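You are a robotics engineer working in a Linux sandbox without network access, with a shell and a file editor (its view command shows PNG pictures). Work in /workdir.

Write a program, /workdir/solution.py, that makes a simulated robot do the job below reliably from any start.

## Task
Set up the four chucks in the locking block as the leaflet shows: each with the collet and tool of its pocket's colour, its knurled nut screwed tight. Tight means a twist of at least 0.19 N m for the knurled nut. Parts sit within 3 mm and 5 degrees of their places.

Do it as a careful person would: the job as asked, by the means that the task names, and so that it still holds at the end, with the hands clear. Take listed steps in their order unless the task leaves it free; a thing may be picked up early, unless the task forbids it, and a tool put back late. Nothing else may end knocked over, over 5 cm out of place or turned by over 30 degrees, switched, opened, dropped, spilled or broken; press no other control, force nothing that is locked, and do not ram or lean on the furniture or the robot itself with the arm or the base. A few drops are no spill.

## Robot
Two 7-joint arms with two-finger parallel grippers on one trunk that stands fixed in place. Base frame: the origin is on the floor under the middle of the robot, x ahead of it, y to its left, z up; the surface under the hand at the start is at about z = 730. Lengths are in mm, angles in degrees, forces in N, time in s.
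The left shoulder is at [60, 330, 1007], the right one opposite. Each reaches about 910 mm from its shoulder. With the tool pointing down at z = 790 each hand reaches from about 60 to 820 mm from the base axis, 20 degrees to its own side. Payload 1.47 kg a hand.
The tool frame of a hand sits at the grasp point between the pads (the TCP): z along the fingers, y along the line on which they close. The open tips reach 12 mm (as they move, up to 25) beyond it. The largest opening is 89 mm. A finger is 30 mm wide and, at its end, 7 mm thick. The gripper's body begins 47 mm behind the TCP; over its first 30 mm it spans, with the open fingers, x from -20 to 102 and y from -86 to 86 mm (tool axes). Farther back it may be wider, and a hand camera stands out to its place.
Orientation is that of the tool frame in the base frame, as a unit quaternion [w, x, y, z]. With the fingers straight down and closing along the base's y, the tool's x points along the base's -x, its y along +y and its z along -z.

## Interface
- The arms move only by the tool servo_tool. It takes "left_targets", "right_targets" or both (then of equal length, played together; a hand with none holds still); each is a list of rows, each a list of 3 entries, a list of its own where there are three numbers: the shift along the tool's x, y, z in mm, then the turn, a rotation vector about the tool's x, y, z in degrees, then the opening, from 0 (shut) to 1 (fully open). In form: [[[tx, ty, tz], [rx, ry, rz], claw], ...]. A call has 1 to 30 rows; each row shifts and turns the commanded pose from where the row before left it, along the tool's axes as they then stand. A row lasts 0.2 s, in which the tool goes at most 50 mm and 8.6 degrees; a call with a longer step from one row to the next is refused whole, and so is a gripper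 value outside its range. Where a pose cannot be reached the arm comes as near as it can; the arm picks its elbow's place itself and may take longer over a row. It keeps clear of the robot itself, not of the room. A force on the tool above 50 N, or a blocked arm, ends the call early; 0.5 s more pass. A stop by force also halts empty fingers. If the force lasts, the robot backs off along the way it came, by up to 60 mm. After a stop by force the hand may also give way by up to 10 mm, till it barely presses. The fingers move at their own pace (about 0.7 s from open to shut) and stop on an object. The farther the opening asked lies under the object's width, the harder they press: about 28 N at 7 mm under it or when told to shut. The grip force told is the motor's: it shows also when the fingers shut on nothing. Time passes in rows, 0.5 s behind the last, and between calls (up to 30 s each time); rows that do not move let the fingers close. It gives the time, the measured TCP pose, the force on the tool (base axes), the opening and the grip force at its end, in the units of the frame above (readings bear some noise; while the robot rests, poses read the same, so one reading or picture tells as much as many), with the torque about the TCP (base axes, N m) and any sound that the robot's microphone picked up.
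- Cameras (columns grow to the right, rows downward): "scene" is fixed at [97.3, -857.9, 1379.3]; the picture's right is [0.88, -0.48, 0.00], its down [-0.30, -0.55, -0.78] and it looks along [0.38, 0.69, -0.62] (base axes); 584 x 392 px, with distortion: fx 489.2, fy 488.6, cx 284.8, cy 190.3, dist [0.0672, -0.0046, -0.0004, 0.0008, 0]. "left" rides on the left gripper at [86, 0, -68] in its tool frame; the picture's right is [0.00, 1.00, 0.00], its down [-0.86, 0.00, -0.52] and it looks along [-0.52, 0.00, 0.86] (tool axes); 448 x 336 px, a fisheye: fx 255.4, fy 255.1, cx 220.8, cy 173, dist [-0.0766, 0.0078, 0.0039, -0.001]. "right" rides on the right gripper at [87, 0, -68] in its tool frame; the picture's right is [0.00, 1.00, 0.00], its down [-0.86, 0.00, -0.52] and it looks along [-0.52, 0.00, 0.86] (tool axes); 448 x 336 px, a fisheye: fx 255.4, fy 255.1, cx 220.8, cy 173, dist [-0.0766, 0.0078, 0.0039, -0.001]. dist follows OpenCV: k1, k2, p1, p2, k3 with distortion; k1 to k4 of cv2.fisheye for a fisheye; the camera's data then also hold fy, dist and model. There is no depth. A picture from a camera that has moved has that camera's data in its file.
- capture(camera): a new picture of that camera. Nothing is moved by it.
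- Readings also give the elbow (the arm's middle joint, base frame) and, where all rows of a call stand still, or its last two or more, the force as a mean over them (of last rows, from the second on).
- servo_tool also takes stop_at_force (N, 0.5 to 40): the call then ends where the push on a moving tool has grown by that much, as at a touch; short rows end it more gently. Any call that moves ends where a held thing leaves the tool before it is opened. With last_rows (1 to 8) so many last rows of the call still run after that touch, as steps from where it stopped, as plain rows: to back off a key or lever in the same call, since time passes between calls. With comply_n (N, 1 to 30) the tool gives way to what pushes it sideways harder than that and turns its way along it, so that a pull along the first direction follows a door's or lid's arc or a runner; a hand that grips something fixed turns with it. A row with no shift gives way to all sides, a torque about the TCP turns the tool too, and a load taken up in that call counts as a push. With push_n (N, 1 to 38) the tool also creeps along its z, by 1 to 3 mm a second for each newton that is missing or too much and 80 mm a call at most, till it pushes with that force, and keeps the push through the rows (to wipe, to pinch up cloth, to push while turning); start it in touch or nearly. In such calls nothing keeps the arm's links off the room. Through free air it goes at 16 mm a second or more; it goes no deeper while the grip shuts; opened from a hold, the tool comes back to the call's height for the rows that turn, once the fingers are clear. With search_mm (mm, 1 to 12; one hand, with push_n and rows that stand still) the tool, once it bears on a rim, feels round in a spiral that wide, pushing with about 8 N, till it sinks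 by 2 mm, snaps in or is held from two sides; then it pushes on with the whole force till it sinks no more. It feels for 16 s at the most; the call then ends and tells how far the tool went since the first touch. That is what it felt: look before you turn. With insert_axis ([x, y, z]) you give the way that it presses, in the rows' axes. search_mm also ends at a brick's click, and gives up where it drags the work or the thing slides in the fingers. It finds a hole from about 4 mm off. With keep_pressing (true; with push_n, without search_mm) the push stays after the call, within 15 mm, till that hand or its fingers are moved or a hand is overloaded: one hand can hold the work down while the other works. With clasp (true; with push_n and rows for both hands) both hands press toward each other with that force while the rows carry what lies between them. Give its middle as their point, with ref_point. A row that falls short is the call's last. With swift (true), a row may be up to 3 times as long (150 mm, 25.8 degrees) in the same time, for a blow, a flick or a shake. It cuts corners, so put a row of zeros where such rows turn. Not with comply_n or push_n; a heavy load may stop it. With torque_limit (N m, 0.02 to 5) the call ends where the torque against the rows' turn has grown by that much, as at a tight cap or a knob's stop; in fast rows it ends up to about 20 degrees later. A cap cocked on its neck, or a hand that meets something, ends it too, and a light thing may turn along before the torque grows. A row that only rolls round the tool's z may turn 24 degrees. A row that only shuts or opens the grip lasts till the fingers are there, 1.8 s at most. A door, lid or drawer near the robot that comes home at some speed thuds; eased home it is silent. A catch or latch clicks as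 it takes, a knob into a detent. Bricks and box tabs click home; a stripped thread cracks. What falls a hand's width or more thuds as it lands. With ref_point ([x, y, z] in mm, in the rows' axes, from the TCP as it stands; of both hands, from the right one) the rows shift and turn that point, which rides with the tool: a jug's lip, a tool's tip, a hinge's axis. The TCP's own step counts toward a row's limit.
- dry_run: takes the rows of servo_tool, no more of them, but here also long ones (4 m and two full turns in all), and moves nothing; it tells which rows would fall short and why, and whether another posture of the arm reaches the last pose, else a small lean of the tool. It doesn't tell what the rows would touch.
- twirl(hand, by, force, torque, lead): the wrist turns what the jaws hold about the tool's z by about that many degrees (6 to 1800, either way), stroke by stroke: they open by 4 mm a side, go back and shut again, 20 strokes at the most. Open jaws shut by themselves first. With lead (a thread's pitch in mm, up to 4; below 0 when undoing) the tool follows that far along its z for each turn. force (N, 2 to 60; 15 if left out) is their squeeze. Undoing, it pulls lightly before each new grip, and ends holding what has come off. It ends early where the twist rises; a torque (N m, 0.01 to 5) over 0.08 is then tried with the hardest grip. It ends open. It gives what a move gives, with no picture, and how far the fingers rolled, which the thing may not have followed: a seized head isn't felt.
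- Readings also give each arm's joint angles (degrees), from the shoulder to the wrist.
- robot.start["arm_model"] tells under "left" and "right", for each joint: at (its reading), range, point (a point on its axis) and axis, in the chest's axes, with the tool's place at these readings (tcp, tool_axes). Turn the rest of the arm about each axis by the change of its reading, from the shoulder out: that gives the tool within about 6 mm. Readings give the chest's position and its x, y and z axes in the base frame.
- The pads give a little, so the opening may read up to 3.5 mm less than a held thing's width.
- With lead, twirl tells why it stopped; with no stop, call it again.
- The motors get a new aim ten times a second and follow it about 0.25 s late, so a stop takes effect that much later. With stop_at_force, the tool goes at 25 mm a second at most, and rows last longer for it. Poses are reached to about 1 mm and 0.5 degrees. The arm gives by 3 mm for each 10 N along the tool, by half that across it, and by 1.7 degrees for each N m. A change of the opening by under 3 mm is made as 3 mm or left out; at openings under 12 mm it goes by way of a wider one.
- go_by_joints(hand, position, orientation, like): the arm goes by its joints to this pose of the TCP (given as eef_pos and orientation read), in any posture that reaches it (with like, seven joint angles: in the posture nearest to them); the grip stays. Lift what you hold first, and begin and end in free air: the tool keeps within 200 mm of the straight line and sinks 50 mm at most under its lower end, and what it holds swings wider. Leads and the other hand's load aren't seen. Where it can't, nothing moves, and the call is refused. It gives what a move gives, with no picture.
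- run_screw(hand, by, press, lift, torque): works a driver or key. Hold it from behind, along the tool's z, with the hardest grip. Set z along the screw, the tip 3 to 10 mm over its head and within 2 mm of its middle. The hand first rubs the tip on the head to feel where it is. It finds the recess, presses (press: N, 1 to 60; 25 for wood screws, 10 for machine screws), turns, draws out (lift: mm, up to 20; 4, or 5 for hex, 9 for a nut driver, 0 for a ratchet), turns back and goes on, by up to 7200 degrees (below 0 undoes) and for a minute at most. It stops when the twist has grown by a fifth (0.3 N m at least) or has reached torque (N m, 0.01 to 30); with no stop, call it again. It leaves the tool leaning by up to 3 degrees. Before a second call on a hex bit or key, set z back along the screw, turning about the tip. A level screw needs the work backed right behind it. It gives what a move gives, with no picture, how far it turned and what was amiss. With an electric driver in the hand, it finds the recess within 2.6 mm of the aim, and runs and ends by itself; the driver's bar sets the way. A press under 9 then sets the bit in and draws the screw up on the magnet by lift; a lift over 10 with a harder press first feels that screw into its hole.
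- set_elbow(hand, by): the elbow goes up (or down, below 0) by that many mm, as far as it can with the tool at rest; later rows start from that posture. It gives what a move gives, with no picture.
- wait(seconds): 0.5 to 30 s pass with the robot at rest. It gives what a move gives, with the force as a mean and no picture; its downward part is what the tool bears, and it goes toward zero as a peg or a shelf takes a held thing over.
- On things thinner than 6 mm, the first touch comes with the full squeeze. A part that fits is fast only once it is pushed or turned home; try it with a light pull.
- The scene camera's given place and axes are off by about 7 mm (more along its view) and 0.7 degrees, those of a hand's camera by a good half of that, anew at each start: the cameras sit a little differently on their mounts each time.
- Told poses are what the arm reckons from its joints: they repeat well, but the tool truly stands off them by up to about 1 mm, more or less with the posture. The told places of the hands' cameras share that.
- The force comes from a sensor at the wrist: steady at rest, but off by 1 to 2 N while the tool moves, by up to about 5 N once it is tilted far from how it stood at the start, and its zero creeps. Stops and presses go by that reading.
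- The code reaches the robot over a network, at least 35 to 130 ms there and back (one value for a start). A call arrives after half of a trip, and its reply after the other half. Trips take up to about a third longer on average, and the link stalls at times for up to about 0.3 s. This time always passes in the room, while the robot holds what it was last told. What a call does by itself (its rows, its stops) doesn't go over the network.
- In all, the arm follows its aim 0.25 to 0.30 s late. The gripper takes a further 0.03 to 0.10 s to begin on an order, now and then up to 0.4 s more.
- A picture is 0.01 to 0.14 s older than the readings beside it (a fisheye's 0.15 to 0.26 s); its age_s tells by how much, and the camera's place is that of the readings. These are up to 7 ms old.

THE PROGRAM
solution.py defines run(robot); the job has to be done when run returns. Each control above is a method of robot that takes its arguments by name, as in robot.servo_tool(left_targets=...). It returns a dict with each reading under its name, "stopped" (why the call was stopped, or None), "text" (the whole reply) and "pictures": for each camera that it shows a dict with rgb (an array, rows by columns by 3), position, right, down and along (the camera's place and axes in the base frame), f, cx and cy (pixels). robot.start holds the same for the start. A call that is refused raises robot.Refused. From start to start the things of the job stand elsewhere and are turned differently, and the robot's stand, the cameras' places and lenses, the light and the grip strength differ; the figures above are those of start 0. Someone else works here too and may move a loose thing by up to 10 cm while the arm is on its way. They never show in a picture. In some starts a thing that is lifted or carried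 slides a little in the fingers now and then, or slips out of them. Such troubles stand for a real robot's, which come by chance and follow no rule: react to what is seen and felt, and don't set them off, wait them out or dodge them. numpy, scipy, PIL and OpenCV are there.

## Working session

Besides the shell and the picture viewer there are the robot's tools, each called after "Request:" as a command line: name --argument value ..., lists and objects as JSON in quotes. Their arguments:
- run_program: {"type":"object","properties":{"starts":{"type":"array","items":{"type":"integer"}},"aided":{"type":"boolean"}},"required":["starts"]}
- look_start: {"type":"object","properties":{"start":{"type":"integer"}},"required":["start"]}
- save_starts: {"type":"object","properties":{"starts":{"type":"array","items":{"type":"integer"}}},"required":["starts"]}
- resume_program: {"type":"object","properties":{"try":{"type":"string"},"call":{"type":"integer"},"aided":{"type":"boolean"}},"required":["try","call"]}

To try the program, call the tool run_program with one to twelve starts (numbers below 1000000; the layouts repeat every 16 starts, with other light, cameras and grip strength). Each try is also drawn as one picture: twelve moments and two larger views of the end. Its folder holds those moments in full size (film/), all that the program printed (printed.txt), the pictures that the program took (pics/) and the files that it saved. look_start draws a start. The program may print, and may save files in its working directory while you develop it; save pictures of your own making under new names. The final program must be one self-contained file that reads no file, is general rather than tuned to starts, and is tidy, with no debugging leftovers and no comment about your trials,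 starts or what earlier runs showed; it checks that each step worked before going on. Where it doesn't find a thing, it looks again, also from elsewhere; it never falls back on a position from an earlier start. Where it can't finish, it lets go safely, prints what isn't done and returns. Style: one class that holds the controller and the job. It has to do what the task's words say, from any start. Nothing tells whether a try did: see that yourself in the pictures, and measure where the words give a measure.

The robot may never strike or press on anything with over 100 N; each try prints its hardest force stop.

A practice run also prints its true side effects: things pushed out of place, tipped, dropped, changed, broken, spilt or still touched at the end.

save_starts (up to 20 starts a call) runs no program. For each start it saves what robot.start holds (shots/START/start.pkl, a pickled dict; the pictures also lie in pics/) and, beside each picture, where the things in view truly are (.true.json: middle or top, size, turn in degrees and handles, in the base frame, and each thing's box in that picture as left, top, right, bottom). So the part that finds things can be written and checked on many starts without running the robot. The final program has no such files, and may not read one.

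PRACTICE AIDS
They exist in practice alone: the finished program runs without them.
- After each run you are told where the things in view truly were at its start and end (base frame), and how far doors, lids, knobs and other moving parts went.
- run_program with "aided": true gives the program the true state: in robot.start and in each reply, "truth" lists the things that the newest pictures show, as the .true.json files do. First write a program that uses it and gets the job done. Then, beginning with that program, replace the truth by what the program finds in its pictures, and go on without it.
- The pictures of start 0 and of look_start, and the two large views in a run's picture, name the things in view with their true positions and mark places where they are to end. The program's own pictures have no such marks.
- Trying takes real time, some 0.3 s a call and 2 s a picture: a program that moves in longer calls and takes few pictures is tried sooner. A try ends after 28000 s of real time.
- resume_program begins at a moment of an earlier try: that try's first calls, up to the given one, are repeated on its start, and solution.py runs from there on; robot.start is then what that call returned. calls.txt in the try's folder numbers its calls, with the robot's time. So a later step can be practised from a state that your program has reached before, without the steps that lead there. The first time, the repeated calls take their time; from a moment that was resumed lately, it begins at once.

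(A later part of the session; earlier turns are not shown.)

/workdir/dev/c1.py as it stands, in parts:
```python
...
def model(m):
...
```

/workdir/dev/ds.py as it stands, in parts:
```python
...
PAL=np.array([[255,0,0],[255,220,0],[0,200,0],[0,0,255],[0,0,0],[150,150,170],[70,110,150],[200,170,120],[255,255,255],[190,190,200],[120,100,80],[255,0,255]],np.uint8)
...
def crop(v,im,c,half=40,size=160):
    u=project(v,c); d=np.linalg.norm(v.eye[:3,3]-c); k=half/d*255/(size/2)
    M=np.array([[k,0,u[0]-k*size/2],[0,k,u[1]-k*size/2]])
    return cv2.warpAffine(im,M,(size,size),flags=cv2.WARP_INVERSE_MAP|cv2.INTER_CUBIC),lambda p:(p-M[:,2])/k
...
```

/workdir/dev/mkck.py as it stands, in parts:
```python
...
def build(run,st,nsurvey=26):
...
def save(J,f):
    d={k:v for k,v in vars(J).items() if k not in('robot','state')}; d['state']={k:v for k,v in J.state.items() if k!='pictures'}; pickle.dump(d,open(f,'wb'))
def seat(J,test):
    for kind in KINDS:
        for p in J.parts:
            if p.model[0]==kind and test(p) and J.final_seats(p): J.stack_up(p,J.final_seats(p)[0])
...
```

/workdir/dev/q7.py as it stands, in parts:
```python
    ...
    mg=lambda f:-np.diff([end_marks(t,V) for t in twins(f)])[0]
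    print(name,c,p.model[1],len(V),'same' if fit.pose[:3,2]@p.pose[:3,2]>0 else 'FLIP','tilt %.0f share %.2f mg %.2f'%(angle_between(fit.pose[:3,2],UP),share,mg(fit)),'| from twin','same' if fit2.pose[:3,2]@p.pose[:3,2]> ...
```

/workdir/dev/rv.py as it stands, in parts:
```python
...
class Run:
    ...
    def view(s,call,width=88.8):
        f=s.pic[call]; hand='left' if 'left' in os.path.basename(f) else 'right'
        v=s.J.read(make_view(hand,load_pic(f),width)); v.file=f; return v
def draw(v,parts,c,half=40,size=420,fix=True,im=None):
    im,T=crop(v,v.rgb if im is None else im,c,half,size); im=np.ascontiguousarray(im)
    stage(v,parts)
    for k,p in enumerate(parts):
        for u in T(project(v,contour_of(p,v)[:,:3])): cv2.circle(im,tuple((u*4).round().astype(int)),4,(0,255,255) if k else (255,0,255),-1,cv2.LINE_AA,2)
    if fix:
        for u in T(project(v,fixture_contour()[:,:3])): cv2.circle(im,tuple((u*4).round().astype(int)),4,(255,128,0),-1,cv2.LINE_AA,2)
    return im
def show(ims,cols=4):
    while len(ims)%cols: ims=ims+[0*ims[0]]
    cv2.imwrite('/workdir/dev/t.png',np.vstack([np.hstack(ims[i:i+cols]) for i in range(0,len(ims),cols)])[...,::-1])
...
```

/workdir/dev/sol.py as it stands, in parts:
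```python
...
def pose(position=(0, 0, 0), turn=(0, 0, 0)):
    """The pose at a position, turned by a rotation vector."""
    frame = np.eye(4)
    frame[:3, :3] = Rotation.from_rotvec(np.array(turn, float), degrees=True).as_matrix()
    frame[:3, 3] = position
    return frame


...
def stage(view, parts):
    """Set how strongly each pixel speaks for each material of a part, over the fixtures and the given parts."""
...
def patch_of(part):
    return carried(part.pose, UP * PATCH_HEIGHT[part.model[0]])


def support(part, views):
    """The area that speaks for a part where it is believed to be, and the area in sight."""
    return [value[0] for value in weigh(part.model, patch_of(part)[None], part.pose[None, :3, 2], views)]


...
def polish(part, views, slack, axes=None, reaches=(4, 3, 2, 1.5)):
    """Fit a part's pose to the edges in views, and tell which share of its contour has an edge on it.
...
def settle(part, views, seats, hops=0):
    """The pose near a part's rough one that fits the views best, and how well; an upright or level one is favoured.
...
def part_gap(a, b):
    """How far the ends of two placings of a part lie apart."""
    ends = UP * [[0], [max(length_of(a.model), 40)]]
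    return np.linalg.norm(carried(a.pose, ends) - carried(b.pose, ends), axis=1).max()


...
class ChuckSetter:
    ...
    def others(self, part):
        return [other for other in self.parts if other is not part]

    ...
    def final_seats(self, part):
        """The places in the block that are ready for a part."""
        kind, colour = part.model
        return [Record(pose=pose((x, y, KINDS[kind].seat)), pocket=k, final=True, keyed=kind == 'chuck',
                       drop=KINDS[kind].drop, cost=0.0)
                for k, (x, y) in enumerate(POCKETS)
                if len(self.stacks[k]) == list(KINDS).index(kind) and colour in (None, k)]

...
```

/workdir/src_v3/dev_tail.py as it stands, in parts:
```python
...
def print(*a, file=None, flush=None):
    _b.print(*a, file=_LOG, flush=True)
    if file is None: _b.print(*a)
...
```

View /workdir/dev/t.png

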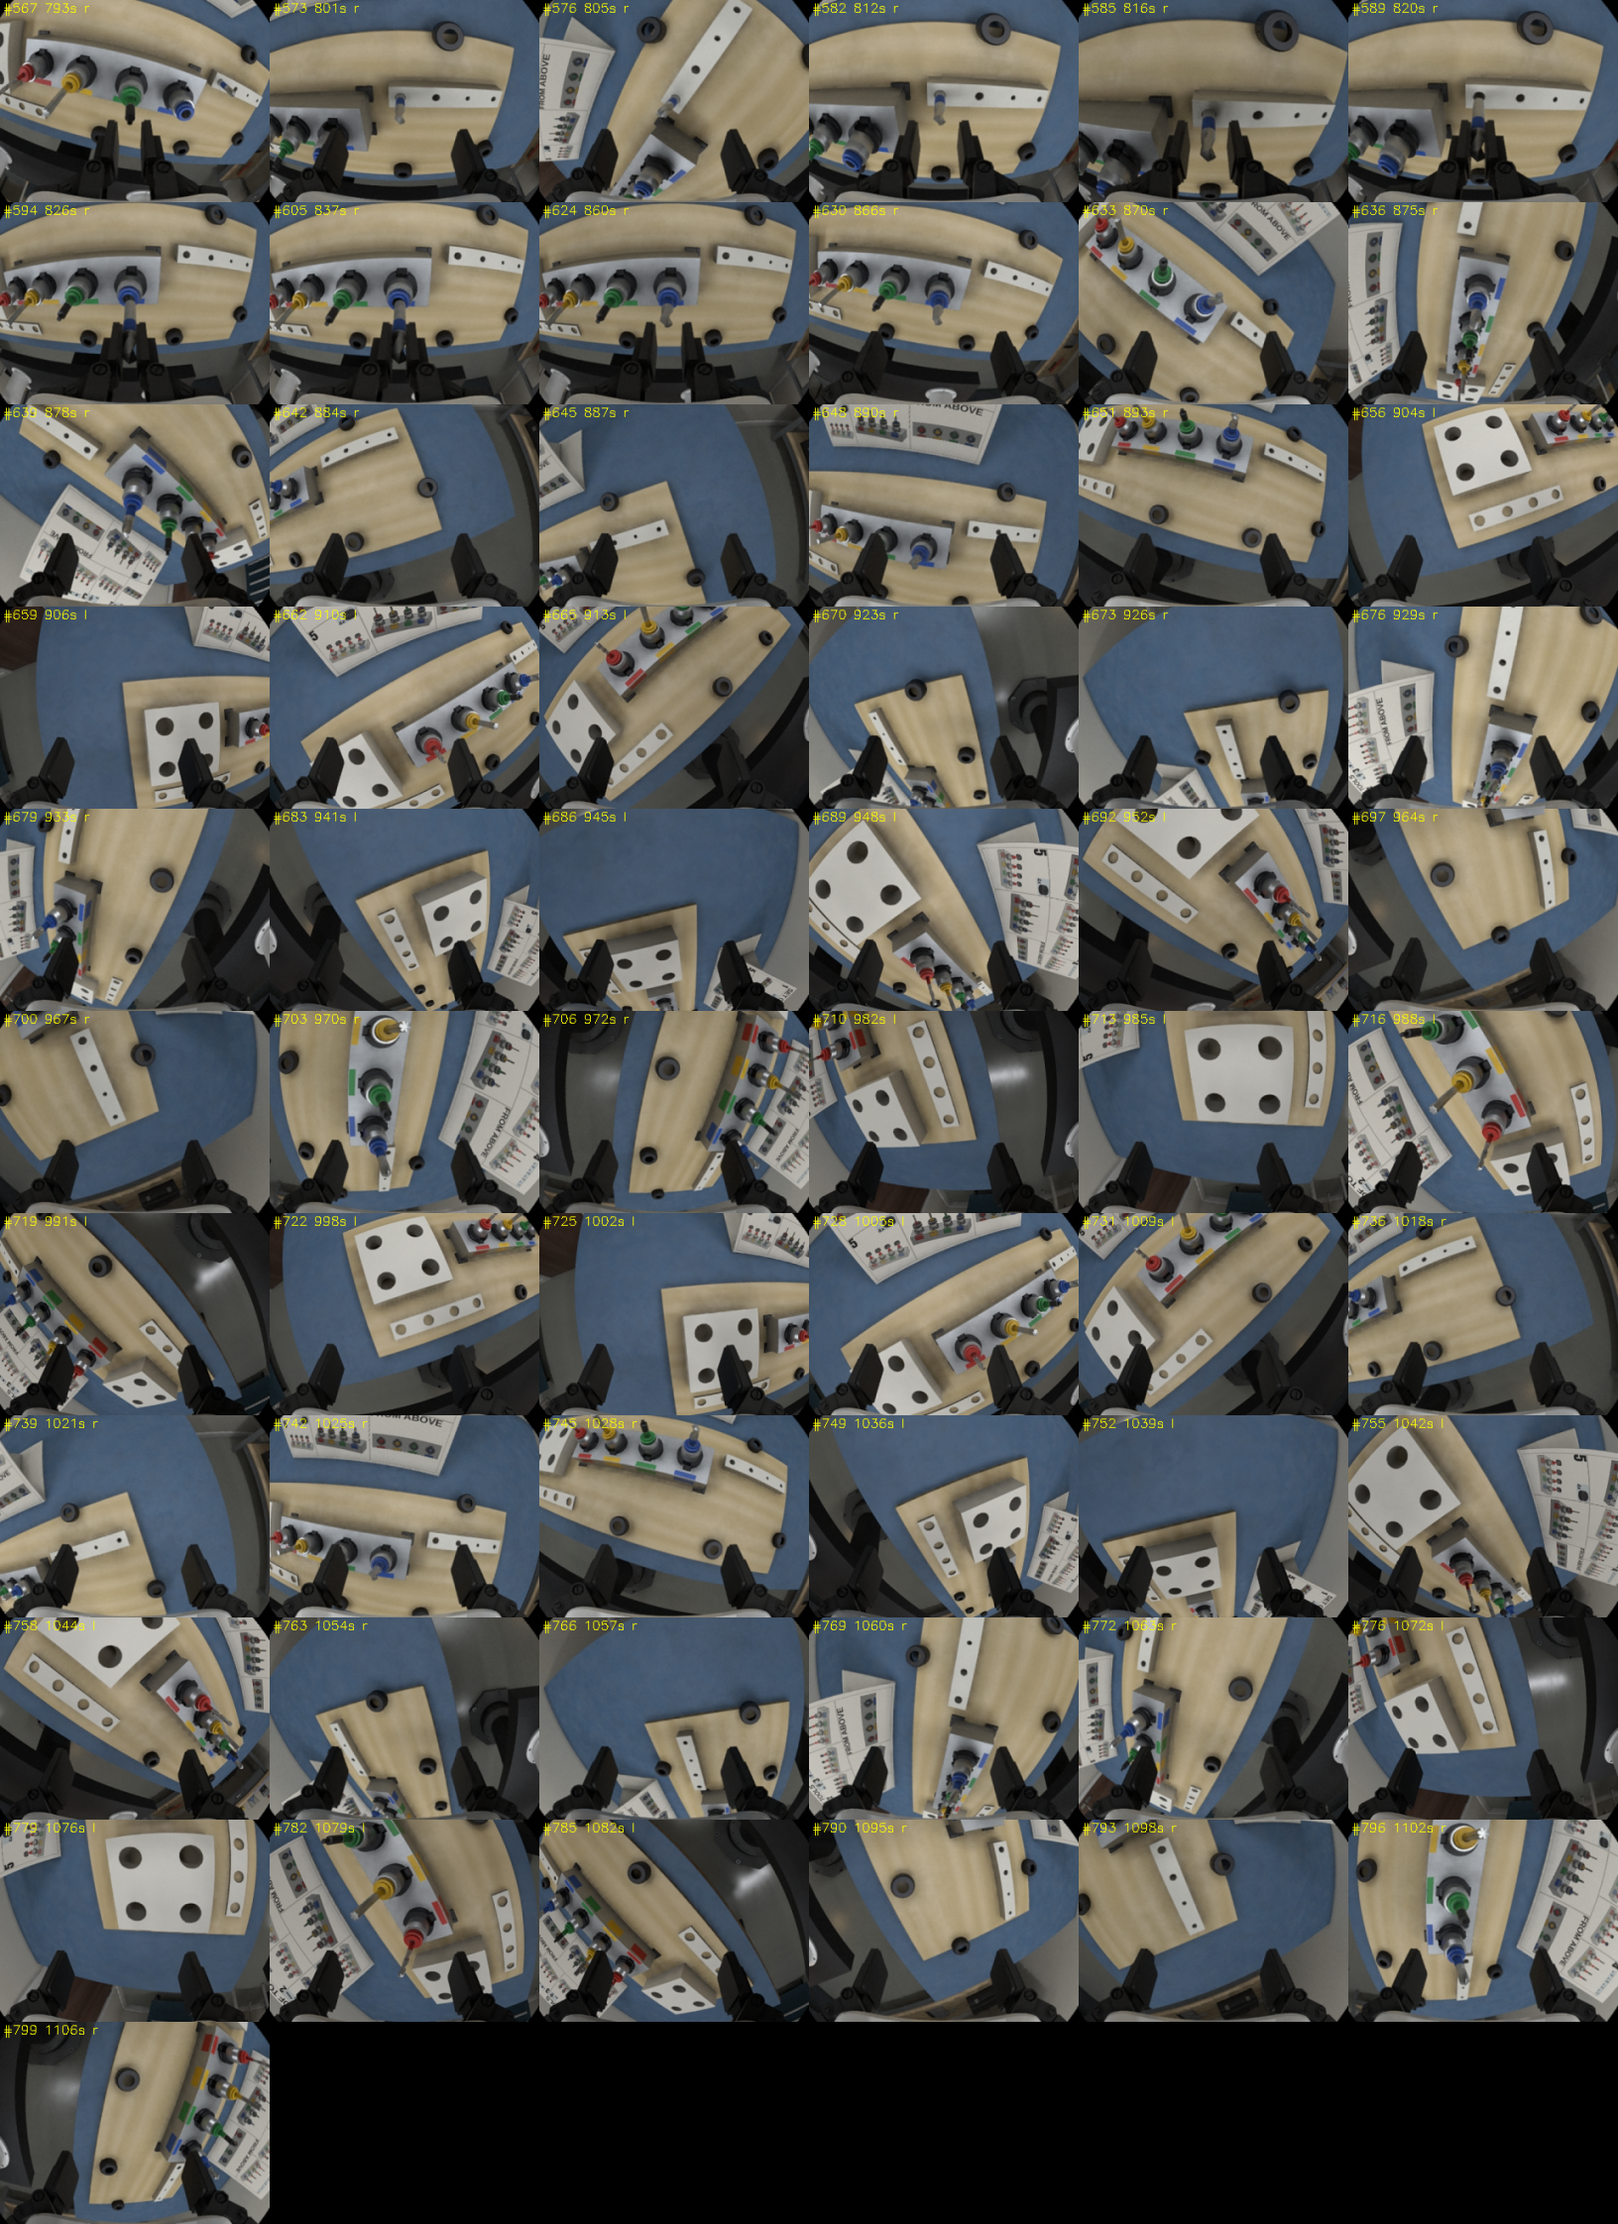

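```bash
cd /workdir && sed -n 93,270p src/s2_see.py; sed -n 1,76p src/s3_fine.py; sed -n 108,188p src/s3_fine.py; sed -n 236,263p src/s3_fine.py; sed -n 73,80p src/s6_job.py
```

```text
def stage(view, parts):
    """Set how strongly each pixel speaks for each material of a part, over the fixtures and the given parts."""
    depth, look = view.bare_depth.copy(), view.bare_look.copy()
    sprites = {}
    for part in parts:
        key = part.pose.tobytes()
        where, distance, met = sprites[key] = view.sprites.get(key) or sprite(view, part)
        first = distance < depth[where]
        depth[where], look[where] = np.where(first, distance, depth[where]), np.where(first, met, look[where])
    expected = view.like[:TABLE].max(0) - FULL_EVIDENCE
    for shift in ((0, 0), (2, 0), (-2, 0), (0, 2), (0, -2)):
        expected = np.maximum(expected, np.take_along_axis(view.like, np.roll(look, shift, (0, 1))[None], 0)[0])
    view.evidence = np.maximum(view.like[:TABLE] - expected, -FULL_EVIDENCE)
    view.open_to = np.where((look != UNKNOWN) & (view.clear > 0), depth + 3, 0).astype(np.float16)
    view.depth, view.sprites = depth.astype(np.float16), sprites


def pixels_in_sight(view, points):
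    """Rows and columns of points, and whether the view has anything to say about each."""
    columns, rows = np.moveaxis(np.rint(project(view, points)).astype(np.int32), -1, 0)
    rows, columns = rows.clip(0, view.clear.shape[0] - 1), columns.clip(0, view.clear.shape[1] - 1)
    offset = points - view.eye[:3, 3]
    return rows, columns, np.einsum('...k,...k', offset, offset) < view.open_to[rows, columns].astype(np.float32) ** 2


@lru_cache(None)
def aspects(model, count=200):
    """What is seen of a part from every third degree off its axis: points, their materials and the area of each."""
    length, step = length_of(model), 0.5 if model[0] == 'tool' else 1.0
    radius = width_of(model) / 2
    reach = np.hypot(radius, length / 2)
    plane = grid(np.arange(-reach, reach, step), np.arange(step / 2 - radius, radius, step), [200])
    points, materials, areas = [], [], []
    for angle in range(0, 181, 3):
        frame = pose(UP * length / 2) @ turned('y', angle)
        origins, rays = carried(frame, plane), np.tile(-frame[:3, 2], (len(plane), 1))
        depth, look = cast_on_part(model, origins, rays, slots=False)
        met = np.flatnonzero(look != UNKNOWN)
        chosen = met[(np.arange(count) * 0.618034 % 1 * len(met)).astype(int)]
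        points.append((origins + depth.clip(0, 400)[:, None] * rays)[chosen] - UP * PATCH_HEIGHT[model[0]])
        materials.append(look[chosen])
        areas.append(len(met) * step * step / count)
    return np.float32(points), np.array(materials), np.array(areas)


def weigh(model, patches, axes, views, count=200):
    """For many placings of a part: the area that speaks for it less that against it, and the area in sight."""
    points, materials, areas = aspects(model)
    score, sight, total = np.zeros(len(axes)), np.zeros(len(axes)), 1e-9
    for view in views:
        toward = unit(view.eye[:3, 3] - patches)
        aspect = np.rint(angle_between(toward, axes) / 3).astype(int)
        side = unit(np.cross(axes, toward))
        frames = np.stack([np.cross(side, axes), side, axes], 1)
        rows, columns, seen = pixels_in_sight(view, points[aspect, :count] @ frames + patches[:, None])
        weight = 1 / max(np.linalg.norm(view.eye[:3, 3] - patches[0]), 150)
        area = weight * areas[aspect] * points.shape[1] / count
        score += area * (view.evidence[materials[aspect, :count], rows, columns] * seen).sum(1) / FULL_EVIDENCE
        sight += area * seen.sum(1)
        total += weight
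    return score / total, sight / total


def best_views(views, point, count):
    """The nearest views in which neither the fingers nor a fixture hide a point."""
    showing = []
    for view in views:
        row, column, _ = pixels_in_sight(view, point + 8 * UP)
        distance = np.linalg.norm(view.eye[:3, 3] - point - 8 * UP)
        if view.clear[row, column] and view.bare_depth[row, column] > distance - 3:
            showing.append((distance, view))
    return [view for _, view in sorted(showing, key=lambda pair: pair[0])[:count]]


def map_cells(points):
    """The cells of a height map in which points lie."""
    cells = ((points[..., :2] - MAP_CORNER.astype(points.dtype)) / MAP_CELL + 0.5).astype(np.int32)
    return cells[..., 0].clip(0, MAP_SHAPE[0] - 1), cells[..., 1].clip(0, MAP_SHAPE[1] - 1)


@lru_cache(None)
def fixture_map():
    """The heights of the table and the fixtures, with their holes open."""
    x, y = (np.indices(MAP_SHAPE).T * MAP_CELL + MAP_CORNER).T
    height = np.full(MAP_SHAPE, TABLE_TOP, np.float32)
    for x0, x1, y0, y1, top, _, _ in FIXTURES:
        height[(x >= x0) & (x <= x1) & (y >= y0) & (y <= y1) & (height < top)] = top
    for holes, radius in ((POCKETS, 17.5), (STAND_HOLES, 17.5), (STRIP_HOLES, 12), (RACK_HOLES, 8)):
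        for hole in holes:
            height[np.hypot(x - hole[0], y - hole[1]) < radius] = 0
    return height


@lru_cache(None)
def table_map():
    """The cells of a height map that lie on the table."""
    places = np.moveaxis(np.indices(MAP_SHAPE), 0, -1) * MAP_CELL + MAP_CORNER
    return ((places > TABLE_EDGES[0]) & (places < TABLE_EDGES[1])).all(-1)


def height_over_fixtures(points):
    """How far a cloud of points (or each of many) could sink till it meets the table or a fixture."""
    return (points[..., 2] - fixture_map()[map_cells(points)]).min(-1)


def merit(model, patches, axes, views, count=200):
    """How well many placings of a part fit the views, less a charge for sinking into a fixture or floating."""
    score, sight = weigh(model, patches, axes, views, count)
    side = unit(np.cross(axes, (0.01, 0.02, 1)) + (1e-3, 0, 0))
    skin = (skin_of(model, 8.0) - UP * PATCH_HEIGHT[model[0]]) * (0.9, 0.9, 1)
    gap = height_over_fixtures(skin @ np.stack([np.cross(side, axes), side, axes], 1) + patches[:, None])
    return score - sight * np.minimum(0.02 * np.maximum(-2 - gap, 0) + 0.01 * np.maximum(gap - 4, 0), 0.3)


def climb(model, patch, axis, views, shift, lean, rounds=10):
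    """Improve a part's placing by random tries in ever finer steps."""
    random = np.random.default_rng(0)
    for step in np.geomspace(1, 0.15, rounds):
        noise = random.normal(size=(24, 6)) * step
        noise = np.vstack([np.zeros(6), noise, -noise])
        patches, axes = patch + noise[:, :3] * shift, unit(axis + noise[:, 3:] * np.radians(lean))
        elite = np.argsort(-merit(model, patches, axes, views, 200 if step < 0.4 else 80))[:7]
        patch, axis = patches[elite].mean(0), unit(axes[elite].mean(0))
    return patch, axis


def new_part(model, patch, axis):
    frame = pose_along(patch - PATCH_HEIGHT[model[0]] * axis, axis)
    return Record(model=model, pose=frame, slots_known=False, seated=False, sure=False)


def patch_of(part):
    return carried(part.pose, UP * PATCH_HEIGHT[part.model[0]])


def support(part, views):
    """The area that speaks for a part where it is believed to be, and the area in sight."""
    return [value[0] for value in weigh(part.model, patch_of(part)[None], part.pose[None, :3, 2], views)]


@lru_cache(None)
def directions(count=90):
    """Unit vectors spread evenly over the sphere."""
    z, angle = np.linspace(1, -1, count), np.arange(count) * 2.399963
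    return np.column_stack([np.sqrt(1 - z * z) * np.cos(angle), np.sqrt(1 - z * z) * np.sin(angle), z])


def fit_at(model, seed, views):
    """The best pose of a part with its patch near a point."""
    axes = directions()
    axes = axes[np.argsort(-weigh(model, np.tile(seed, (len(axes), 1)), axes, views, 80)[0])]
    other = axes[angle_between(axes, axes[0]) > 60][0]
    starts = ((UP, 7.0, 0.0), (axes[0], 6.0, 14.0), (other, 6.0, 14.0))
    patches, axes = np.stack([climb(model, seed, axis, views, *steps) for axis, *steps in starts], 1)
    best = np.argmax(merit(model, patches, axes, views) * (1.05, 1, 1))
    return new_part(model, patches[best], axes[best])


def seeds(materials, views):
    """For each material, the points over the table at which the views agree in showing it."""
    xs, ys = [np.arange(low, high, 5) for low, high in zip(*TABLE_EDGES)]
    floor = grid(xs[xs < 300], ys, [0])
    floor[:, 2] = ndimage.grey_closing(fixture_map(), 21)[map_cells(floor)]
    lifts = np.array([5, 13, 21, 29, 44, 56])
    points = (floor + lifts[:, None, None] * UP).astype(np.float32)
    votes, voters = np.zeros((len(materials),) + points.shape[:2], np.float32), np.full(points.shape[:2], 0.5)
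    for view in views:
        rows, columns, seen = pixels_in_sight(view, points)
        votes += (view.evidence[:, rows, columns][materials] > FULL_EVIDENCE / 2) * seen
        voters += seen
    found = {}
    for material, vote in zip(materials, votes):
        share = (vote / voters * (voters > 2)).reshape(len(lifts), -1, len(ys))
        share = ndimage.gaussian_filter(share, (0, 1, 1) if material != BLACK else (0, 2, 2))
        peaks = np.flatnonzero((share == ndimage.maximum_filter(share, (3, 7, 7))) & (share > 0.15))
        peaks = peaks[np.argsort(-share.ravel()[peaks])][:16 if material == BLACK else 3]
        found[material] = points.reshape(-1, 3)[peaks].astype(float)
    return found


@lru_cache(None)
def rims_of(model, slots):
    """The circles at the corners of a part's outline, and the edges of a chuck's slots."""
    rims = np.vstack([circle(z * UP, r, int(2 * r) + 8) for r, z in sorted({v[:2] for v in OUTLINES[model]}) if r > 2])
    if model[0] != 'chuck' or not slots:
        return rims
    rims = rims[(np.hypot(rims[:, 0], rims[:, 1]) < 17) | (np.abs(rims[:, 1]) > SLOT_HALF_WIDTH)]
    walls = [line((x * 15, y * SLOT_HALF_WIDTH, z), (x * 21, y * SLOT_HALF_WIDTH, z), 4)
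             for x, y, z in product((1, -1), (1, -1), (48.4, 64.4))]
    walls += [line((x * 21.5, y * SLOT_HALF_WIDTH, z), (x * 21.5, y * SLOT_HALF_WIDTH, z + 5), 2)
              for x, y, z in product((1, -1), (1, -1), (48.4, 59.4))]
    return np.vstack([rims] + walls)


def contour_of(part, view):
    """The rims and flanks of a part that a view shows, as points with tangents in the site."""
    eye = (inverse(part.pose) @ view.eye)[:3, 3]
    pieces, outline = [rims_of(part.model, part.slots_known)], OUTLINES[part.model]
    for (r0, z0, _), (r1, z1, _) in zip(outline, outline[1:]):
        if z1 - z0 > 3:
            cosine = (r0 + (r1 - r0) / (z1 - z0) * (eye[2] - z0)) / (np.hypot(eye[0], eye[1]) + 1e-9)
            for side in (1, -1) if abs(cosine) < 1 else ():
                angle = np.arctan2(eye[1], eye[0]) + side * np.arccos(cosine)
                radial = np.array([np.cos(angle), np.sin(angle), 0])
                pieces.append(line(r0 * radial + z0 * UP, r1 * radial + z1 * UP, int((z1 - z0) / 3)))
    contour = np.vstack(pieces)
    if part.model[0] == 'chuck' and part.slots_known:
        contour = contour[(np.abs(contour[:, 0]) < 21.6) | (np.abs(contour[:, 1]) > SLOT_HALF_WIDTH)]
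    distance = np.linalg.norm(contour[:, :3] - eye, axis=1)
    shown = cast_on_part(part.model, eye, unit(contour[:, :3] - eye), part.slots_known)[0] > distance - 1.5
    contour = np.hstack([carried(part.pose, contour[:, :3]), contour[:, 3:] @ part.pose[:3, :3].T])
    rows, columns, _ = pixels_in_sight(view, contour[:, :3])
    return contour[shown & (view.clear[rows, columns] > 0) & (view.depth[rows, columns] > distance - 5)]


def moved(part, frame):
    return Record(**{**vars(part), 'pose': frame})


def polish(part, views, slack, axes=None, reaches=(4, 3, 2, 1.5)):
    """Fit a part's pose to the edges in views, and tell which share of its contour has an edge on it.

    Slack is how far the pose may be off: three shifts and three turns, in the given axes or the site's.
    """
    pivot = pose(patch_of(part))
    pivot[:3, :3] = np.eye(3) if axes is None else axes[:3, :3]
    first, slack = inverse(pivot) @ part.pose, np.array(slack, float)
    values, share = np.zeros(6), 0.0

    def change(values):
        return pivot @ pose(values[:3] * slack[:3], values[3:] * slack[3:])

    for reach in reaches:
        contours = [contour_of(part, view) for view in views]
        matches = [(view, *matched_edges(view, shown, reach)) for view, shown in zip(views, contours) if len(shown)]
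        if not matches:
            break
        back = inverse(change(values))

        def misses(values):
            shift = change(values) @ back
            return np.concatenate([edge_misses(view, carried(shift, points), *rest) for view, points, *rest in matches])

        miss = misses(values)
        slopes = np.column_stack([(misses(values + step) - miss) / 0.01 for step in np.eye(6) * 0.01])
        step = np.zeros(6)
        for _ in range(5):
            weights = 0.5 / (1 + ((miss + slopes @ step) / (0.3 * reach)) ** 2)
            step = -np.linalg.solve(slopes.T * weights @ slopes + np.eye(6), slopes.T * weights @ miss + values)
        values = values + step
        part = moved(part, change(values) @ first)
        share = np.sum(np.exp(-(miss + slopes @ step) ** 2)) / sum(map(len, contours))
    return part, share

    return polish(part, views, (1, 1, 0.1, 0, 0, 3), part.pose, (2, 1.5))[0]


def set_down(part, axis):
    """The part with the given axis, its patch where it was, lowered onto the fixtures."""
    frame = pose_along(patch_of(part) - PATCH_HEIGHT[part.model[0]] * axis, axis, part.pose[:3, :2] @ (1, 0.01))
    frame[2, 3] -= height_over_fixtures(carried(frame, skin_of(part.model) * (0.85, 0.85, 1)))
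    return moved(part, frame)


def laid_down(part):
    """The part lying level on the top, of the table or a fixture, that is nearest to its underside."""
    patch, radius = patch_of(part), width_of(part.model) / 2
    floor = min(np.unique(fixture_map()), key=lambda top: abs(top + radius - patch[2]))
    return new_part(part.model, np.append(patch[:2], floor + radius), unit(part.pose[:3, 2] * (1, 1, 0) + (1e-6, 0, 0)))


def twins(part):
    """A part as it is, and turned end for end about its patch."""
    return [new_part(part.model, patch_of(part), way * part.pose[:3, 2]) for way in (1, -1)]


def end_marks(tool, views):
    """How well views bear out which end of a tool is which: it ends where it should, and its shank is plain."""
    end, marks = length_of(tool.model), 0.0
    heights = np.arange(-6, end + 5, 0.5)

    def stretches(*spans):
        return sum(weight * ((heights >= low) & (heights < high)) / (high - low) for low, high, weight in spans)

    changing = stretches((-1.5, 1.5, 1), (end - 3, end + 0.5, 1), (4, 31, -3))
    standing_out = stretches((-5, -2, -1), (1, 4, 1), (end - 5, end - 2, 1), (end + 1, end + 4, -1))
    for view in views:
        side = np.cross(tool.pose[:3, 2], unit(view.eye[:3, 3] - patch_of(tool)))
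        offsets = np.outer((-0.85, 0.85, -0.3, 0, 0.3), width_of(tool.model) * unit(side))
        points = carried(tool.pose, np.outer(heights, UP)) + offsets[:, None]
        shades = np.log(sample(view.smooth, project(view, points)) / 256 + 12)
        change = np.linalg.norm(np.gradient(shades[2:], axis=1), axis=2).mean(0)
        contrast = np.linalg.norm(shades[2:] - shades[:2, None], axis=3).mean(1).min(0)
        marks += side @ side * pixels_in_sight(view, points[3])[2] @ (change * changing + contrast * standing_out / 5)
    return marks


def settle(part, views, seats, hops=0):
    """The pose near a part's rough one that fits the views best, and how well; an upright or level one is favoured.

    While the fit is poor, up to so many random hops from the best pose so far are tried as well.
    """
    fits, random = [], np.random.default_rng(0)

    def consider(start, slack=(4, 4, 4, 15, 15, 15), reaches=(4, 3, 2, 1.5), favour=1.0):
        fit, share = polish(start, views, slack, reaches=reaches)
        score, sight = support(fit, views)
        sunk = np.clip(-height_over_fixtures(carried(fit.pose, skin_of(fit.model, 4.0) * (0.6, 0.6, 1))), 0, 5)
        fits.append((share * favour * (1 + score / (sight + 1)) * (1 - 0.04 * sunk), fit, share * favour))
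        fits.sort(key=lambda entry: -entry[0])

    axes = [part.pose[:3, 2]]
    if part.model[0] == 'nut':
        axes += [-part.pose[:3, 2], -UP] + [carried(turned(a, t), UP) for a in 'xy' for t in (27, -27)]
    elif part.model[0] == 'chuck':
        axes += [-part.pose[:3, 2]]
    for axis in axes:
        consider(new_part(part.model, patch_of(part), axis))
    for rest in [set_down(part, UP)] + [moved(part, seat.pose) for seat in seats]:
        if np.linalg.norm(patch_of(rest) - patch_of(part)) < 10:
            consider(rest, (4, 4, 0.3, 0, 0, 0), favour=1.12)
    for k in range(hops):
        if fits[0][2] > 0.5:
            break
        base = fits[k % 2][1]
        axis = unit((base.pose[:3, 2] if k % 3 else UP) + 0.3 * random.normal(size=3))
        consider(new_part(part.model, patch_of(base) + 4 * random.normal(size=3), axis), reaches=(8, 5, 3, 1.5))
    if part.model[0] != 'tool' or is_standing(fits[0][1]):
        return fits[0][1:]
    for twin in twins(fits[0][1]):
        consider(twin, (2, 2, 2, 3, 3, 3))
        if part_gap(laid_down(twin), twin) < 25:
            consider(laid_down(twin), (4, 4, 0.3, 0, 0, 6), (6, 4, 3, 2, 1.5), favour=1.12)
    return max(twins(fits[0][1]), key=lambda twin: end_marks(twin, views)), fits[0][2]



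def part_gap(a, b):
    """How far the ends of two placings of a part lie apart."""
    ends = UP * [[0], [max(length_of(a.model), 40)]]
    return np.linalg.norm(carried(a.pose, ends) - carried(b.pose, ends), axis=1).max()


@lru_cache(None)
def core_of(model):
    """A map by height and radius of what lies well inside a part's material."""
    section = np.zeros((101, 31), np.uint8)
    cv2.fillPoly(section, [np.rint(np.array(OUTLINES[model])[:, :2] + (0, 2)).astype(np.int32)], 1)
    return cv2.erode(section, None, iterations=2)


def coincide(a, b):
    """Whether two parts would fill the same room."""
    for first, second in ((a, b), (b, a)):
        x, y, z = carried(inverse(second.pose) @ first.pose, skin_of(first.model, 4.0)).T
        rows, columns = (z + 2.5).astype(int).clip(0, 100), (np.hypot(x, y) + 0.5).astype(int).clip(0, 30)
        if core_of(second.model)[rows, columns].sum() > 5:
            return True
    return a.model == b.model and np.linalg.norm(patch_of(a) - patch_of(b)) < 15


def is_standing(part):
    return angle_between(part.pose[:3, 2], UP) < 2
    def final_seats(self, part):
        """The places in the block that are ready for a part."""
        kind, colour = part.model
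        return [Record(pose=pose((x, y, KINDS[kind].seat)), pocket=k, final=True, keyed=kind == 'chuck',
                       drop=KINDS[kind].drop, cost=0.0)
                for k, (x, y) in enumerate(POCKETS)
                if len(self.stacks[k]) == list(KINDS).index(kind) and colour in (None, k)]
```

```bash
cd /workdir/dev && cat > q2.py <<'EOF'
from mkck import *
run,st='034_start138',138
J=build(run,st,18); seat(J,lambda p:p.model[0] in('chuck','collet') or p.model[0]=='tool' and p.model[1]<3)
p=[p for p in J.parts if p.model==('tool',3)][0]; p.pose=J.final_seats(p)[0].pose.copy()
J.parked={'left'}; save(J,f'/workdir/runs/{run}/ck_end.pkl')
EOF
OMP_NUM_THREADS=1 python3 q2.py; cat > q3.py <<'EOF'
from rv import *
R=Run('034_start138'); J=R.J; p=[p for p in J.parts if p.model==('tool',3)][0]
ims=[]
for c,w in ((624,21),(630,88.8),(633,88.8),(636,88.8),(639,88.8)):
    v=R.view(c,w); stage(v,J.others(p))
    fit, share = polish(p, [v], (0.4, 0.4, 3, 1, 1, 1), reaches=(6, 4, 3, 2))
    print(c,'gap %.1f'%part_gap(fit,p),'share %.2f'%share,support(fit,[v]),support(p,[v]), fit.pose[:3,3])
    ims.append(draw(v,[fit]+J.others(p),patch_of(p),45,360,fix=False))
    ims.append(cv2.resize(np.ascontiguousarray(crop(v,PAL[v.like.argmax(0)],patch_of(p),45,360)[0]),(360,360)))
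show(ims[::2]+ims[1::2],5)
V=[R.view(c) for c in (630,633,636,639)]
for n in (2,4):
    for v in V: stage(v,J.others(p))
    fit,share=settle(p,V[:n],J.final_seats(p)); print(n,share,support(fit,V[:n]),fit.pose[:3,3])
EOF
OMP_NUM_THREADS=1 python3 q3.py
```

```text
0.8098962048480691 [ 540.81 -119.37  742.  ]
0.8441382102308568 [ 538.99 -119.46  742.  ]
[]
624 gap 0.9 share 0.16 [np.float64(55.0559904825217), np.float64(260.8499549071089)] [np.float64(31.856994513202867), np.float64(266.3999541173759)] [   0.11 -112.52   75.24]
630 gap 2.2 share 0.27 [np.float64(111.33297815856999), np.float64(246.97495154817364)] [np.float64(68.26498672133768), np.float64(266.39994818083)] [   0.05 -112.76   74.03]
633 gap 0.6 share 0.20 [np.float64(13.025997481081044), np.float64(173.5499664395528)] [np.float64(10.217998019219626), np.float64(171.59996673498608)] [  -0.21 -112.38   76.5 ]
636 gap 5.2 share 0.21 [np.float64(10.322997959243084), np.float64(235.8749533698017)] [np.float64(-9.989998068943024), np.float64(263.624949041552)] [  -0.04 -112.5    70.84]
639 gap 0.5 share 0.34 [np.float64(78.11438493424369), np.float64(267.6699483750628)] [np.float64(74.19358569619259), np.float64(278.9799462153583)] [  -0.19 -112.43   75.88]
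2 0.39859786649960927 [np.float64(101.3793584284498), np.float64(242.77967539395303)] [   1.32 -109.84   76.03]
4 0.3545571271106801 [np.float64(96.21000052116793), np.float64(259.3286939189996)] [   1.29 -110.13   75.97]
```

View /workdir/dev/t.png

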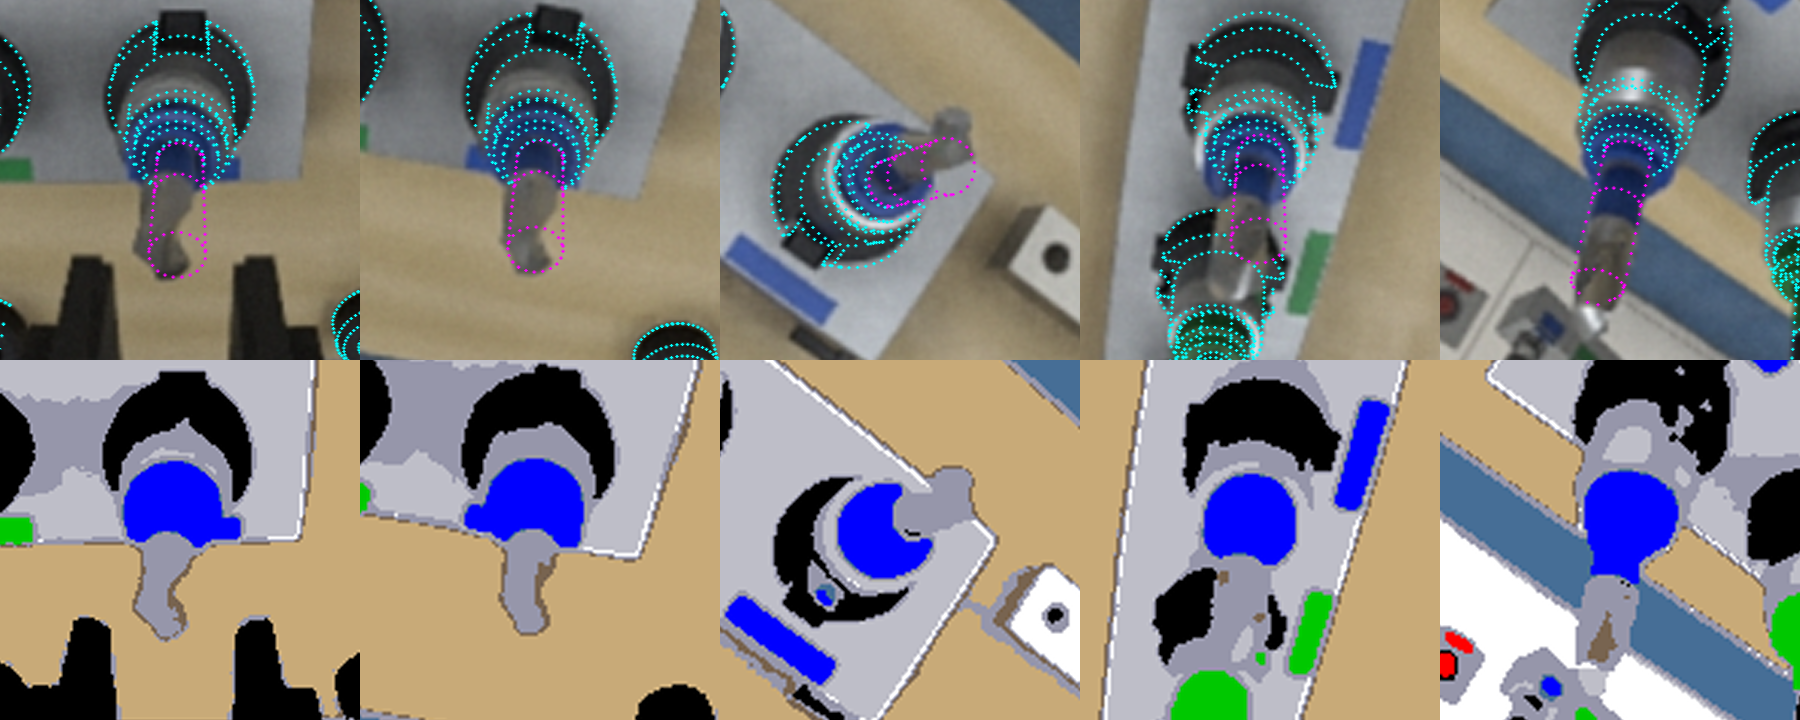

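```bash
cd /workdir/dev && cat > q4.py <<'EOF'
from rv import *
import collections
S=collections.defaultdict(list)
for d in sorted(glob.glob('/workdir/runs/0[23]*')):
    if int(os.path.basename(d)[:3])<26 or not os.path.exists(d+'/rec.pkl'): continue
    for r in pickle.load(open(d+'/rec.pkl','rb')):
        if r['tag'] in('check','seen','track'):
            a=Record(model=r['model'],pose=r['before']); b=Record(model=r['model'],pose=r['after'])
            sh,sc,si=r['values'][-3:]
            S[(r['tag'],)+(r['model'] if r['model'][0]=='tool' else r['model'][:1])].append((sh,sc/max(si,1),part_gap(a,b),si))
for k in sorted(S):
    a=np.array(S[k]); print(k,len(a),'share',np.percentile(a[:,0],[0,5,25,50]),'score',np.percentile(a[:,1],[0,5,25,50]),'gap',np.percentile(a[:,2],[50,75,95,100]),'sight',np.percentile(a[:,3],[0,50]).round())
EOF
OMP_NUM_THREADS=1 python3 q4.py; cd ..; sed -n 1,148p src/s5_move.py; sed -n 136,148p src/s1_geom.py
```

```text
('check', 'chuck') 118 share [0.55 0.59 0.62 0.64] score [0.13 0.19 0.34 0.51] gap [0.58 0.7  0.94 1.2 ] sight [1365. 1546.]
('check', 'collet') 120 share [0.42 0.53 0.6  0.64] score [-0.33  0.22  0.51  0.69] gap [0.58 0.78 1.7  2.27] sight [  0. 134.]
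('check', 'nut') 245 share [0.46 0.51 0.55 0.57] score [0.37 0.44 0.55 0.61] gap [0.71 1.03 1.45 2.83] sight [1065. 1124.]
('check', 'tool', 0) 30 share [0.5  0.52 0.58 0.61] score [-1.    0.    0.39  0.45] gap [1.06 1.23 1.74 2.92] sight [  0. 172.]
('check', 'tool', 1) 31 share [0.   0.56 0.64 0.69] score [-1.   -0.14  0.64  0.68] gap [1.03 1.27 1.44 1.47] sight [  0. 239.]
('check', 'tool', 2) 30 share [0.41 0.46 0.47 0.54] score [0.33 0.35 0.41 0.46] gap [0.88 1.01 1.32 1.53] sight [136. 204.]
('check', 'tool', 3) 31 share [0.34 0.35 0.42 0.43] score [-0.33  0.44  0.51  0.55] gap [1.17 1.32 1.89 2.35] sight [ 14. 269.]
('seen', 'chuck') 127 share [0.59 0.64 0.7  0.75] score [0.16 0.23 0.48 0.54] gap [0. 0. 0. 0.] sight [ 929. 1526.]
('seen', 'collet') 136 share [0.   0.69 0.76 0.79] score [-1.    0.6   0.72  0.79] gap [0. 0. 0. 0.] sight [ 88. 586.]
('seen', 'nut') 111 share [0.67 0.71 0.75 0.77] score [0.42 0.55 0.67 0.72] gap [0. 0. 0. 0.] sight [1099. 1317.]
('seen', 'tool', 0) 35 share [0.59 0.65 0.71 0.76] score [0.17 0.28 0.58 0.66] gap [0. 0. 0. 0.] sight [116. 157.]
('seen', 'tool', 1) 37 share [0.59 0.65 0.75 0.79] score [0.26 0.59 0.73 0.77] gap [0. 0. 0. 0.] sight [165. 219.]
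('seen', 'tool', 2) 32 share [0.63 0.66 0.72 0.75] score [0.54 0.55 0.61 0.65] gap [0. 0. 0. 0.] sight [156. 214.]
('seen', 'tool', 3) 35 share [0.59 0.63 0.68 0.69] score [0.55 0.59 0.66 0.68] gap [0. 0. 0. 0.] sight [257. 324.]
('track', 'chuck') 312 share [0.52 0.56 0.6  0.63] score [0.   0.36 0.53 0.63] gap [0.29 0.43 0.77 1.58] sight [ 697. 1729.]
('track', 'collet') 292 share [0.   0.55 0.63 0.67] score [-1.    0.29  0.55  0.68] gap [0.28 0.42 0.71 1.23] sight [  0. 657.]
('track', 'nut') 286 share [0.   0.45 0.52 0.56] score [-1.    0.51  0.71  0.84] gap [0.29 0.42 0.73 1.66] sight [ 984. 1394.]
('track', 'tool', 0) 80 share [0.   0.3  0.56 0.64] score [-0.98  0.51  0.64  0.72] gap [0.33 0.57 1.09 3.68] sight [106. 226.]
('track', 'tool', 1) 78 share [0.37 0.48 0.68 0.71] score [0.46 0.66 0.74 0.81] gap [0.28 0.42 0.73 1.72] sight [152. 319.]
('track', 'tool', 2) 64 share [0.51 0.57 0.65 0.69] score [0.4  0.56 0.67 0.72] gap [0.32 0.44 0.7  0.82] sight [154. 269.]
('track', 'tool', 3) 70 share [0.45 0.47 0.51 0.54] score [0.48 0.51 0.6  0.65] gap [0.25 0.36 0.52 0.66] sight [319. 396.]

    # ------------------------------------------------------------------------------------------ motions

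    def call(self, control, **arguments):
        """Use one of the robot's controls and keep its readings."""
        reply = getattr(self.robot, control)(**arguments)
        self.state.update(reply)
        return reply

    def servo(self, hand, rows, **options):
        """Play rows of shifts and turns; tells why they ended early, if they did."""
        rows = [[list(map(float, shift)), list(map(float, turn)), self.opening[hand] / FULL_OPENING]
                for shift, turn in rows]
        for first in range(0, len(rows), 30):
            stopped = self.call('servo_tool', **{hand + '_targets': rows[first:first + 30]}, **options)['stopped']
            if stopped:
                return stopped
        return None

    def follow(self, hand, frames, **options):
        """Move the tool through poses that lie a row's step apart at the most."""
        steps = zip([self.tool(hand), *frames], frames)
        return self.servo(hand, [(carried(inverse(a), b[:3, 3]), turn_between(a, b)) for a, b in steps], **options)

    def glide(self, hand, goal, step=30.0, **options):
        """Move the tool along a straight line."""
        start = self.tool(hand)
        shift, turn = carried(inverse(start), goal[:3, 3]), turn_between(start, goal)
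        count = int(max(np.linalg.norm(shift) / step, np.linalg.norm(turn) / 6)) + 1
        return self.follow(hand, [start @ pose(shift * k / count, turn * k / count) for k in range(1, count + 1)],
                           **options)

    def line_up(self, hand, goal, within=0.5):
        """Move the tool to a pose nearby, till its origin or the lower end of its load is really there."""
        point = self.load.hold[:3, 3] if self.load else np.zeros(3)
        for _ in range(5):
            tool = self.tool(hand)
            miss = carried(goal, point) - carried(tool, point)
            if np.hypot(*miss[:2]) < within and abs(miss[2]) < 1 and np.linalg.norm(turn_between(tool, goal)) < 0.8:
                return
            self.require_free(self.glide(hand, goal, 15.0))
        self.require_at(hand, goal, 3.0)

    def require_at(self, hand, goal, within):
        tool = self.tool(hand)
        if np.linalg.norm((tool - goal)[:3, 3]) > within or np.linalg.norm(turn_between(tool, goal)) > 4:
            raise RuntimeError('the %s arm falls short of its goal' % hand)

    def require_free(self, stopped):
        if stopped:
            self.jolted |= 'force' in stopped
            raise RuntimeError('a move ended early: ' + stopped)

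    def lower(self, hand, goal, force=5.0, step=3.0):
        """Move gently to a pose; True if something was touched on the way."""
        return self.glide(hand, goal, step, stop_at_force=force) is not None

    def set_fingers(self, hand, opening):
        opening = min(opening, FULL_OPENING)
        if opening != self.opening[hand]:
            self.opening[hand] = opening
            self.servo(hand, [(np.zeros(3), np.zeros(3))])

    def postures(self, hand, goals, joints=None):
        """For many tool poses: the arm's posture, and whether it gets there."""
        return arm_postures(self.arms[hand], SIDES[hand], inverse(self.chest) @ self.site[hand] @ goals, joints)

    def arm_room(self, hand, ground, joints):
        """For many postures: the tool's pose, and how far the forearm stays over all that is on the table."""
        points, _, tools = arm_chain(self.arms[hand], joints)
        chest = inverse(self.site[hand]) @ self.chest
        forearm = carried(chest, np.linspace(points[:, 3], points[:, 4], 6, axis=1))
        return chest @ tools, (forearm[..., 2] - ground.far[map_cells(forearm)]).min(1) - 60

    def ground(self, wary=False):
        """What the arms must keep over; if wary, any part that is missing is taken to stand anywhere."""
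        allowance = max(map(length_of, self.missing()), default=0) if wary else 0
        return terrain(self.leaflet, self.others(self.load and self.load.part), allowance)

    def way_room(self, hand, ground, first, last):
        """How far the hand, its load and the forearm stay clear at each step of a move by the joints."""
        tools, room = self.arm_room(hand, ground, np.linspace(first, last, 41))
        points = [body_points(), finger_points(round(self.width(hand)))[::5]]
        if self.load:
            points.append(carried(self.load.hold, skin_of(self.load.part.model, 8.0)))
        return np.minimum(room, room_over(ground.wide, tools, np.vstack(points)))

    def overhead(self, hand, frame, height, joints=None):
        """A pose that the arm reaches over a given one, at a height or more, and its posture."""
        shoulder = carried(inverse(self.site[hand]) @ self.chest, self.arms[hand]['point'][0])
        lift, inward = max(height - frame[2, 3], 0), unit((shoulder - frame[:3, 3]) * (1, 1, 0))
        goals = np.array([pose(lift * (UP + share * inward)) @ frame for share in (0, 0.15, 0.3, 0.5)])
        joints, reached = self.postures(hand, goals, joints if joints is None else np.tile(joints, (4, 1)))
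        return (goals[reached.argmax()], joints[reached.argmax()]) if reached.any() else None

    def travel(self, hand, goal):
        """Take a hand to a pose, rising as far as is needed to clear all on the way."""
        for other in SIDES:
            if other != hand and other not in self.parked:
                self.park(other)
        self.parked.discard(hand)
        self.cross(hand, goal)

    def cross(self, hand, goal):
        """Move a hand up to the lowest height at which its way is clear, over to a pose, and down to it."""
        ground, start, now = self.ground(wary=True), self.tool(hand), self.joints(hand)
        final = self.overhead(hand, goal, -np.inf, self.postures(hand, goal[None])[0][0])
        margin = np.minimum(np.linspace(3, 163, 41), np.linspace(163, 3, 41)).clip(max=20)
        for height in np.arange(min(start[2, 3], goal[2, 3]), 460, 20) if final else ():
            first = self.overhead(hand, start, height, now) if height > start[2, 3] else (start, now)
            last = self.overhead(hand, goal, height, final[1])
            if first and last and (self.way_room(hand, ground, first[1], last[1]) > margin).all():
                if first[0] is not start:
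                    self.require_free(self.glide(hand, first[0]))
                self.sweep(hand, ground, *last)
                if height > goal[2, 3]:
                    self.require_free(self.glide(hand, goal))
                return
        self.log('noway', None, hand, start, goal, now, final)
        raise RuntimeError('there is no clear way for the %s hand' % hand)

    def sweep(self, hand, ground, goal, joints):
        """Bring an arm to a pose and posture by its joints, in legs so short that the robot makes no detour."""
        way = np.linspace(self.joints(hand), joints, 41)
        tools = self.arm_room(hand, ground, way)[0]
        places = tools[:, :3, 3]
        bulge = np.linalg.norm(places - np.linspace(places[0], places[-1], 41), axis=1).max()
        if bulge > 110 or places[:, 2].min() < places[[0, -1], 2].min() - 30:
            self.sweep(hand, ground, tools[20], way[20])
            self.sweep(hand, ground, goal, joints)
            return
        try:
            self.swing(hand, goal, joints)
        except self.robot.Refused:
            self.log('refused', None, hand, way[0], joints)
            self.require_free(self.follow(hand, [*tools[1:-1], goal]))
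        self.log('swept', None, hand, (self.tool(hand) - goal)[:3, 3], self.joints(hand) - joints, joints)
        self.require_at(hand, goal, 8.0)

    def swing(self, hand, goal, joints):
        goal = self.site[hand] @ goal
        x, y, z, w = Rotation.from_matrix(goal[:3, :3]).as_quat().tolist()
        self.require_free(self.call('go_by_joints', hand=hand, position=goal[:3, 3].tolist(),
                                    orientation=[w, x, y, z], like=joints.tolist())['stopped'])

    def park(self, hand):
        side = SIDES[hand]
        rest = self.chest @ pose((260, 600 * side, 20), 235 * side * UP) @ turned('y', 180)
def finger_tip(width):
    """How far the finger tips reach beyond the tool's origin at an opening."""
    return np.sqrt(55 ** 2 - (width / 2 - 9) ** 2) - 29.9


def finger_boxes(width):
    """The fingers' blades, ribs, knuckles and links, as boxes in the tool frame."""
    tip, half = finger_tip(width), width / 2
    boxes = [((-16, half, tip - 42), (16, half + 7, tip)),
             ((-10, half + 7, tip - 42), (10, half + 15, tip - 7)),
             ((-18, max(half - 8, 0), tip - 56), (18, half + 18, tip - 39)),
             ((-9, max(half - 8, 0), -75), (9, half + 33, tip - 54))]
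    return [(np.multiply(low, (1, s, 1)), np.multiply(high, (1, s, 1))) for low, high in boxes for s in (1, -1)]
```

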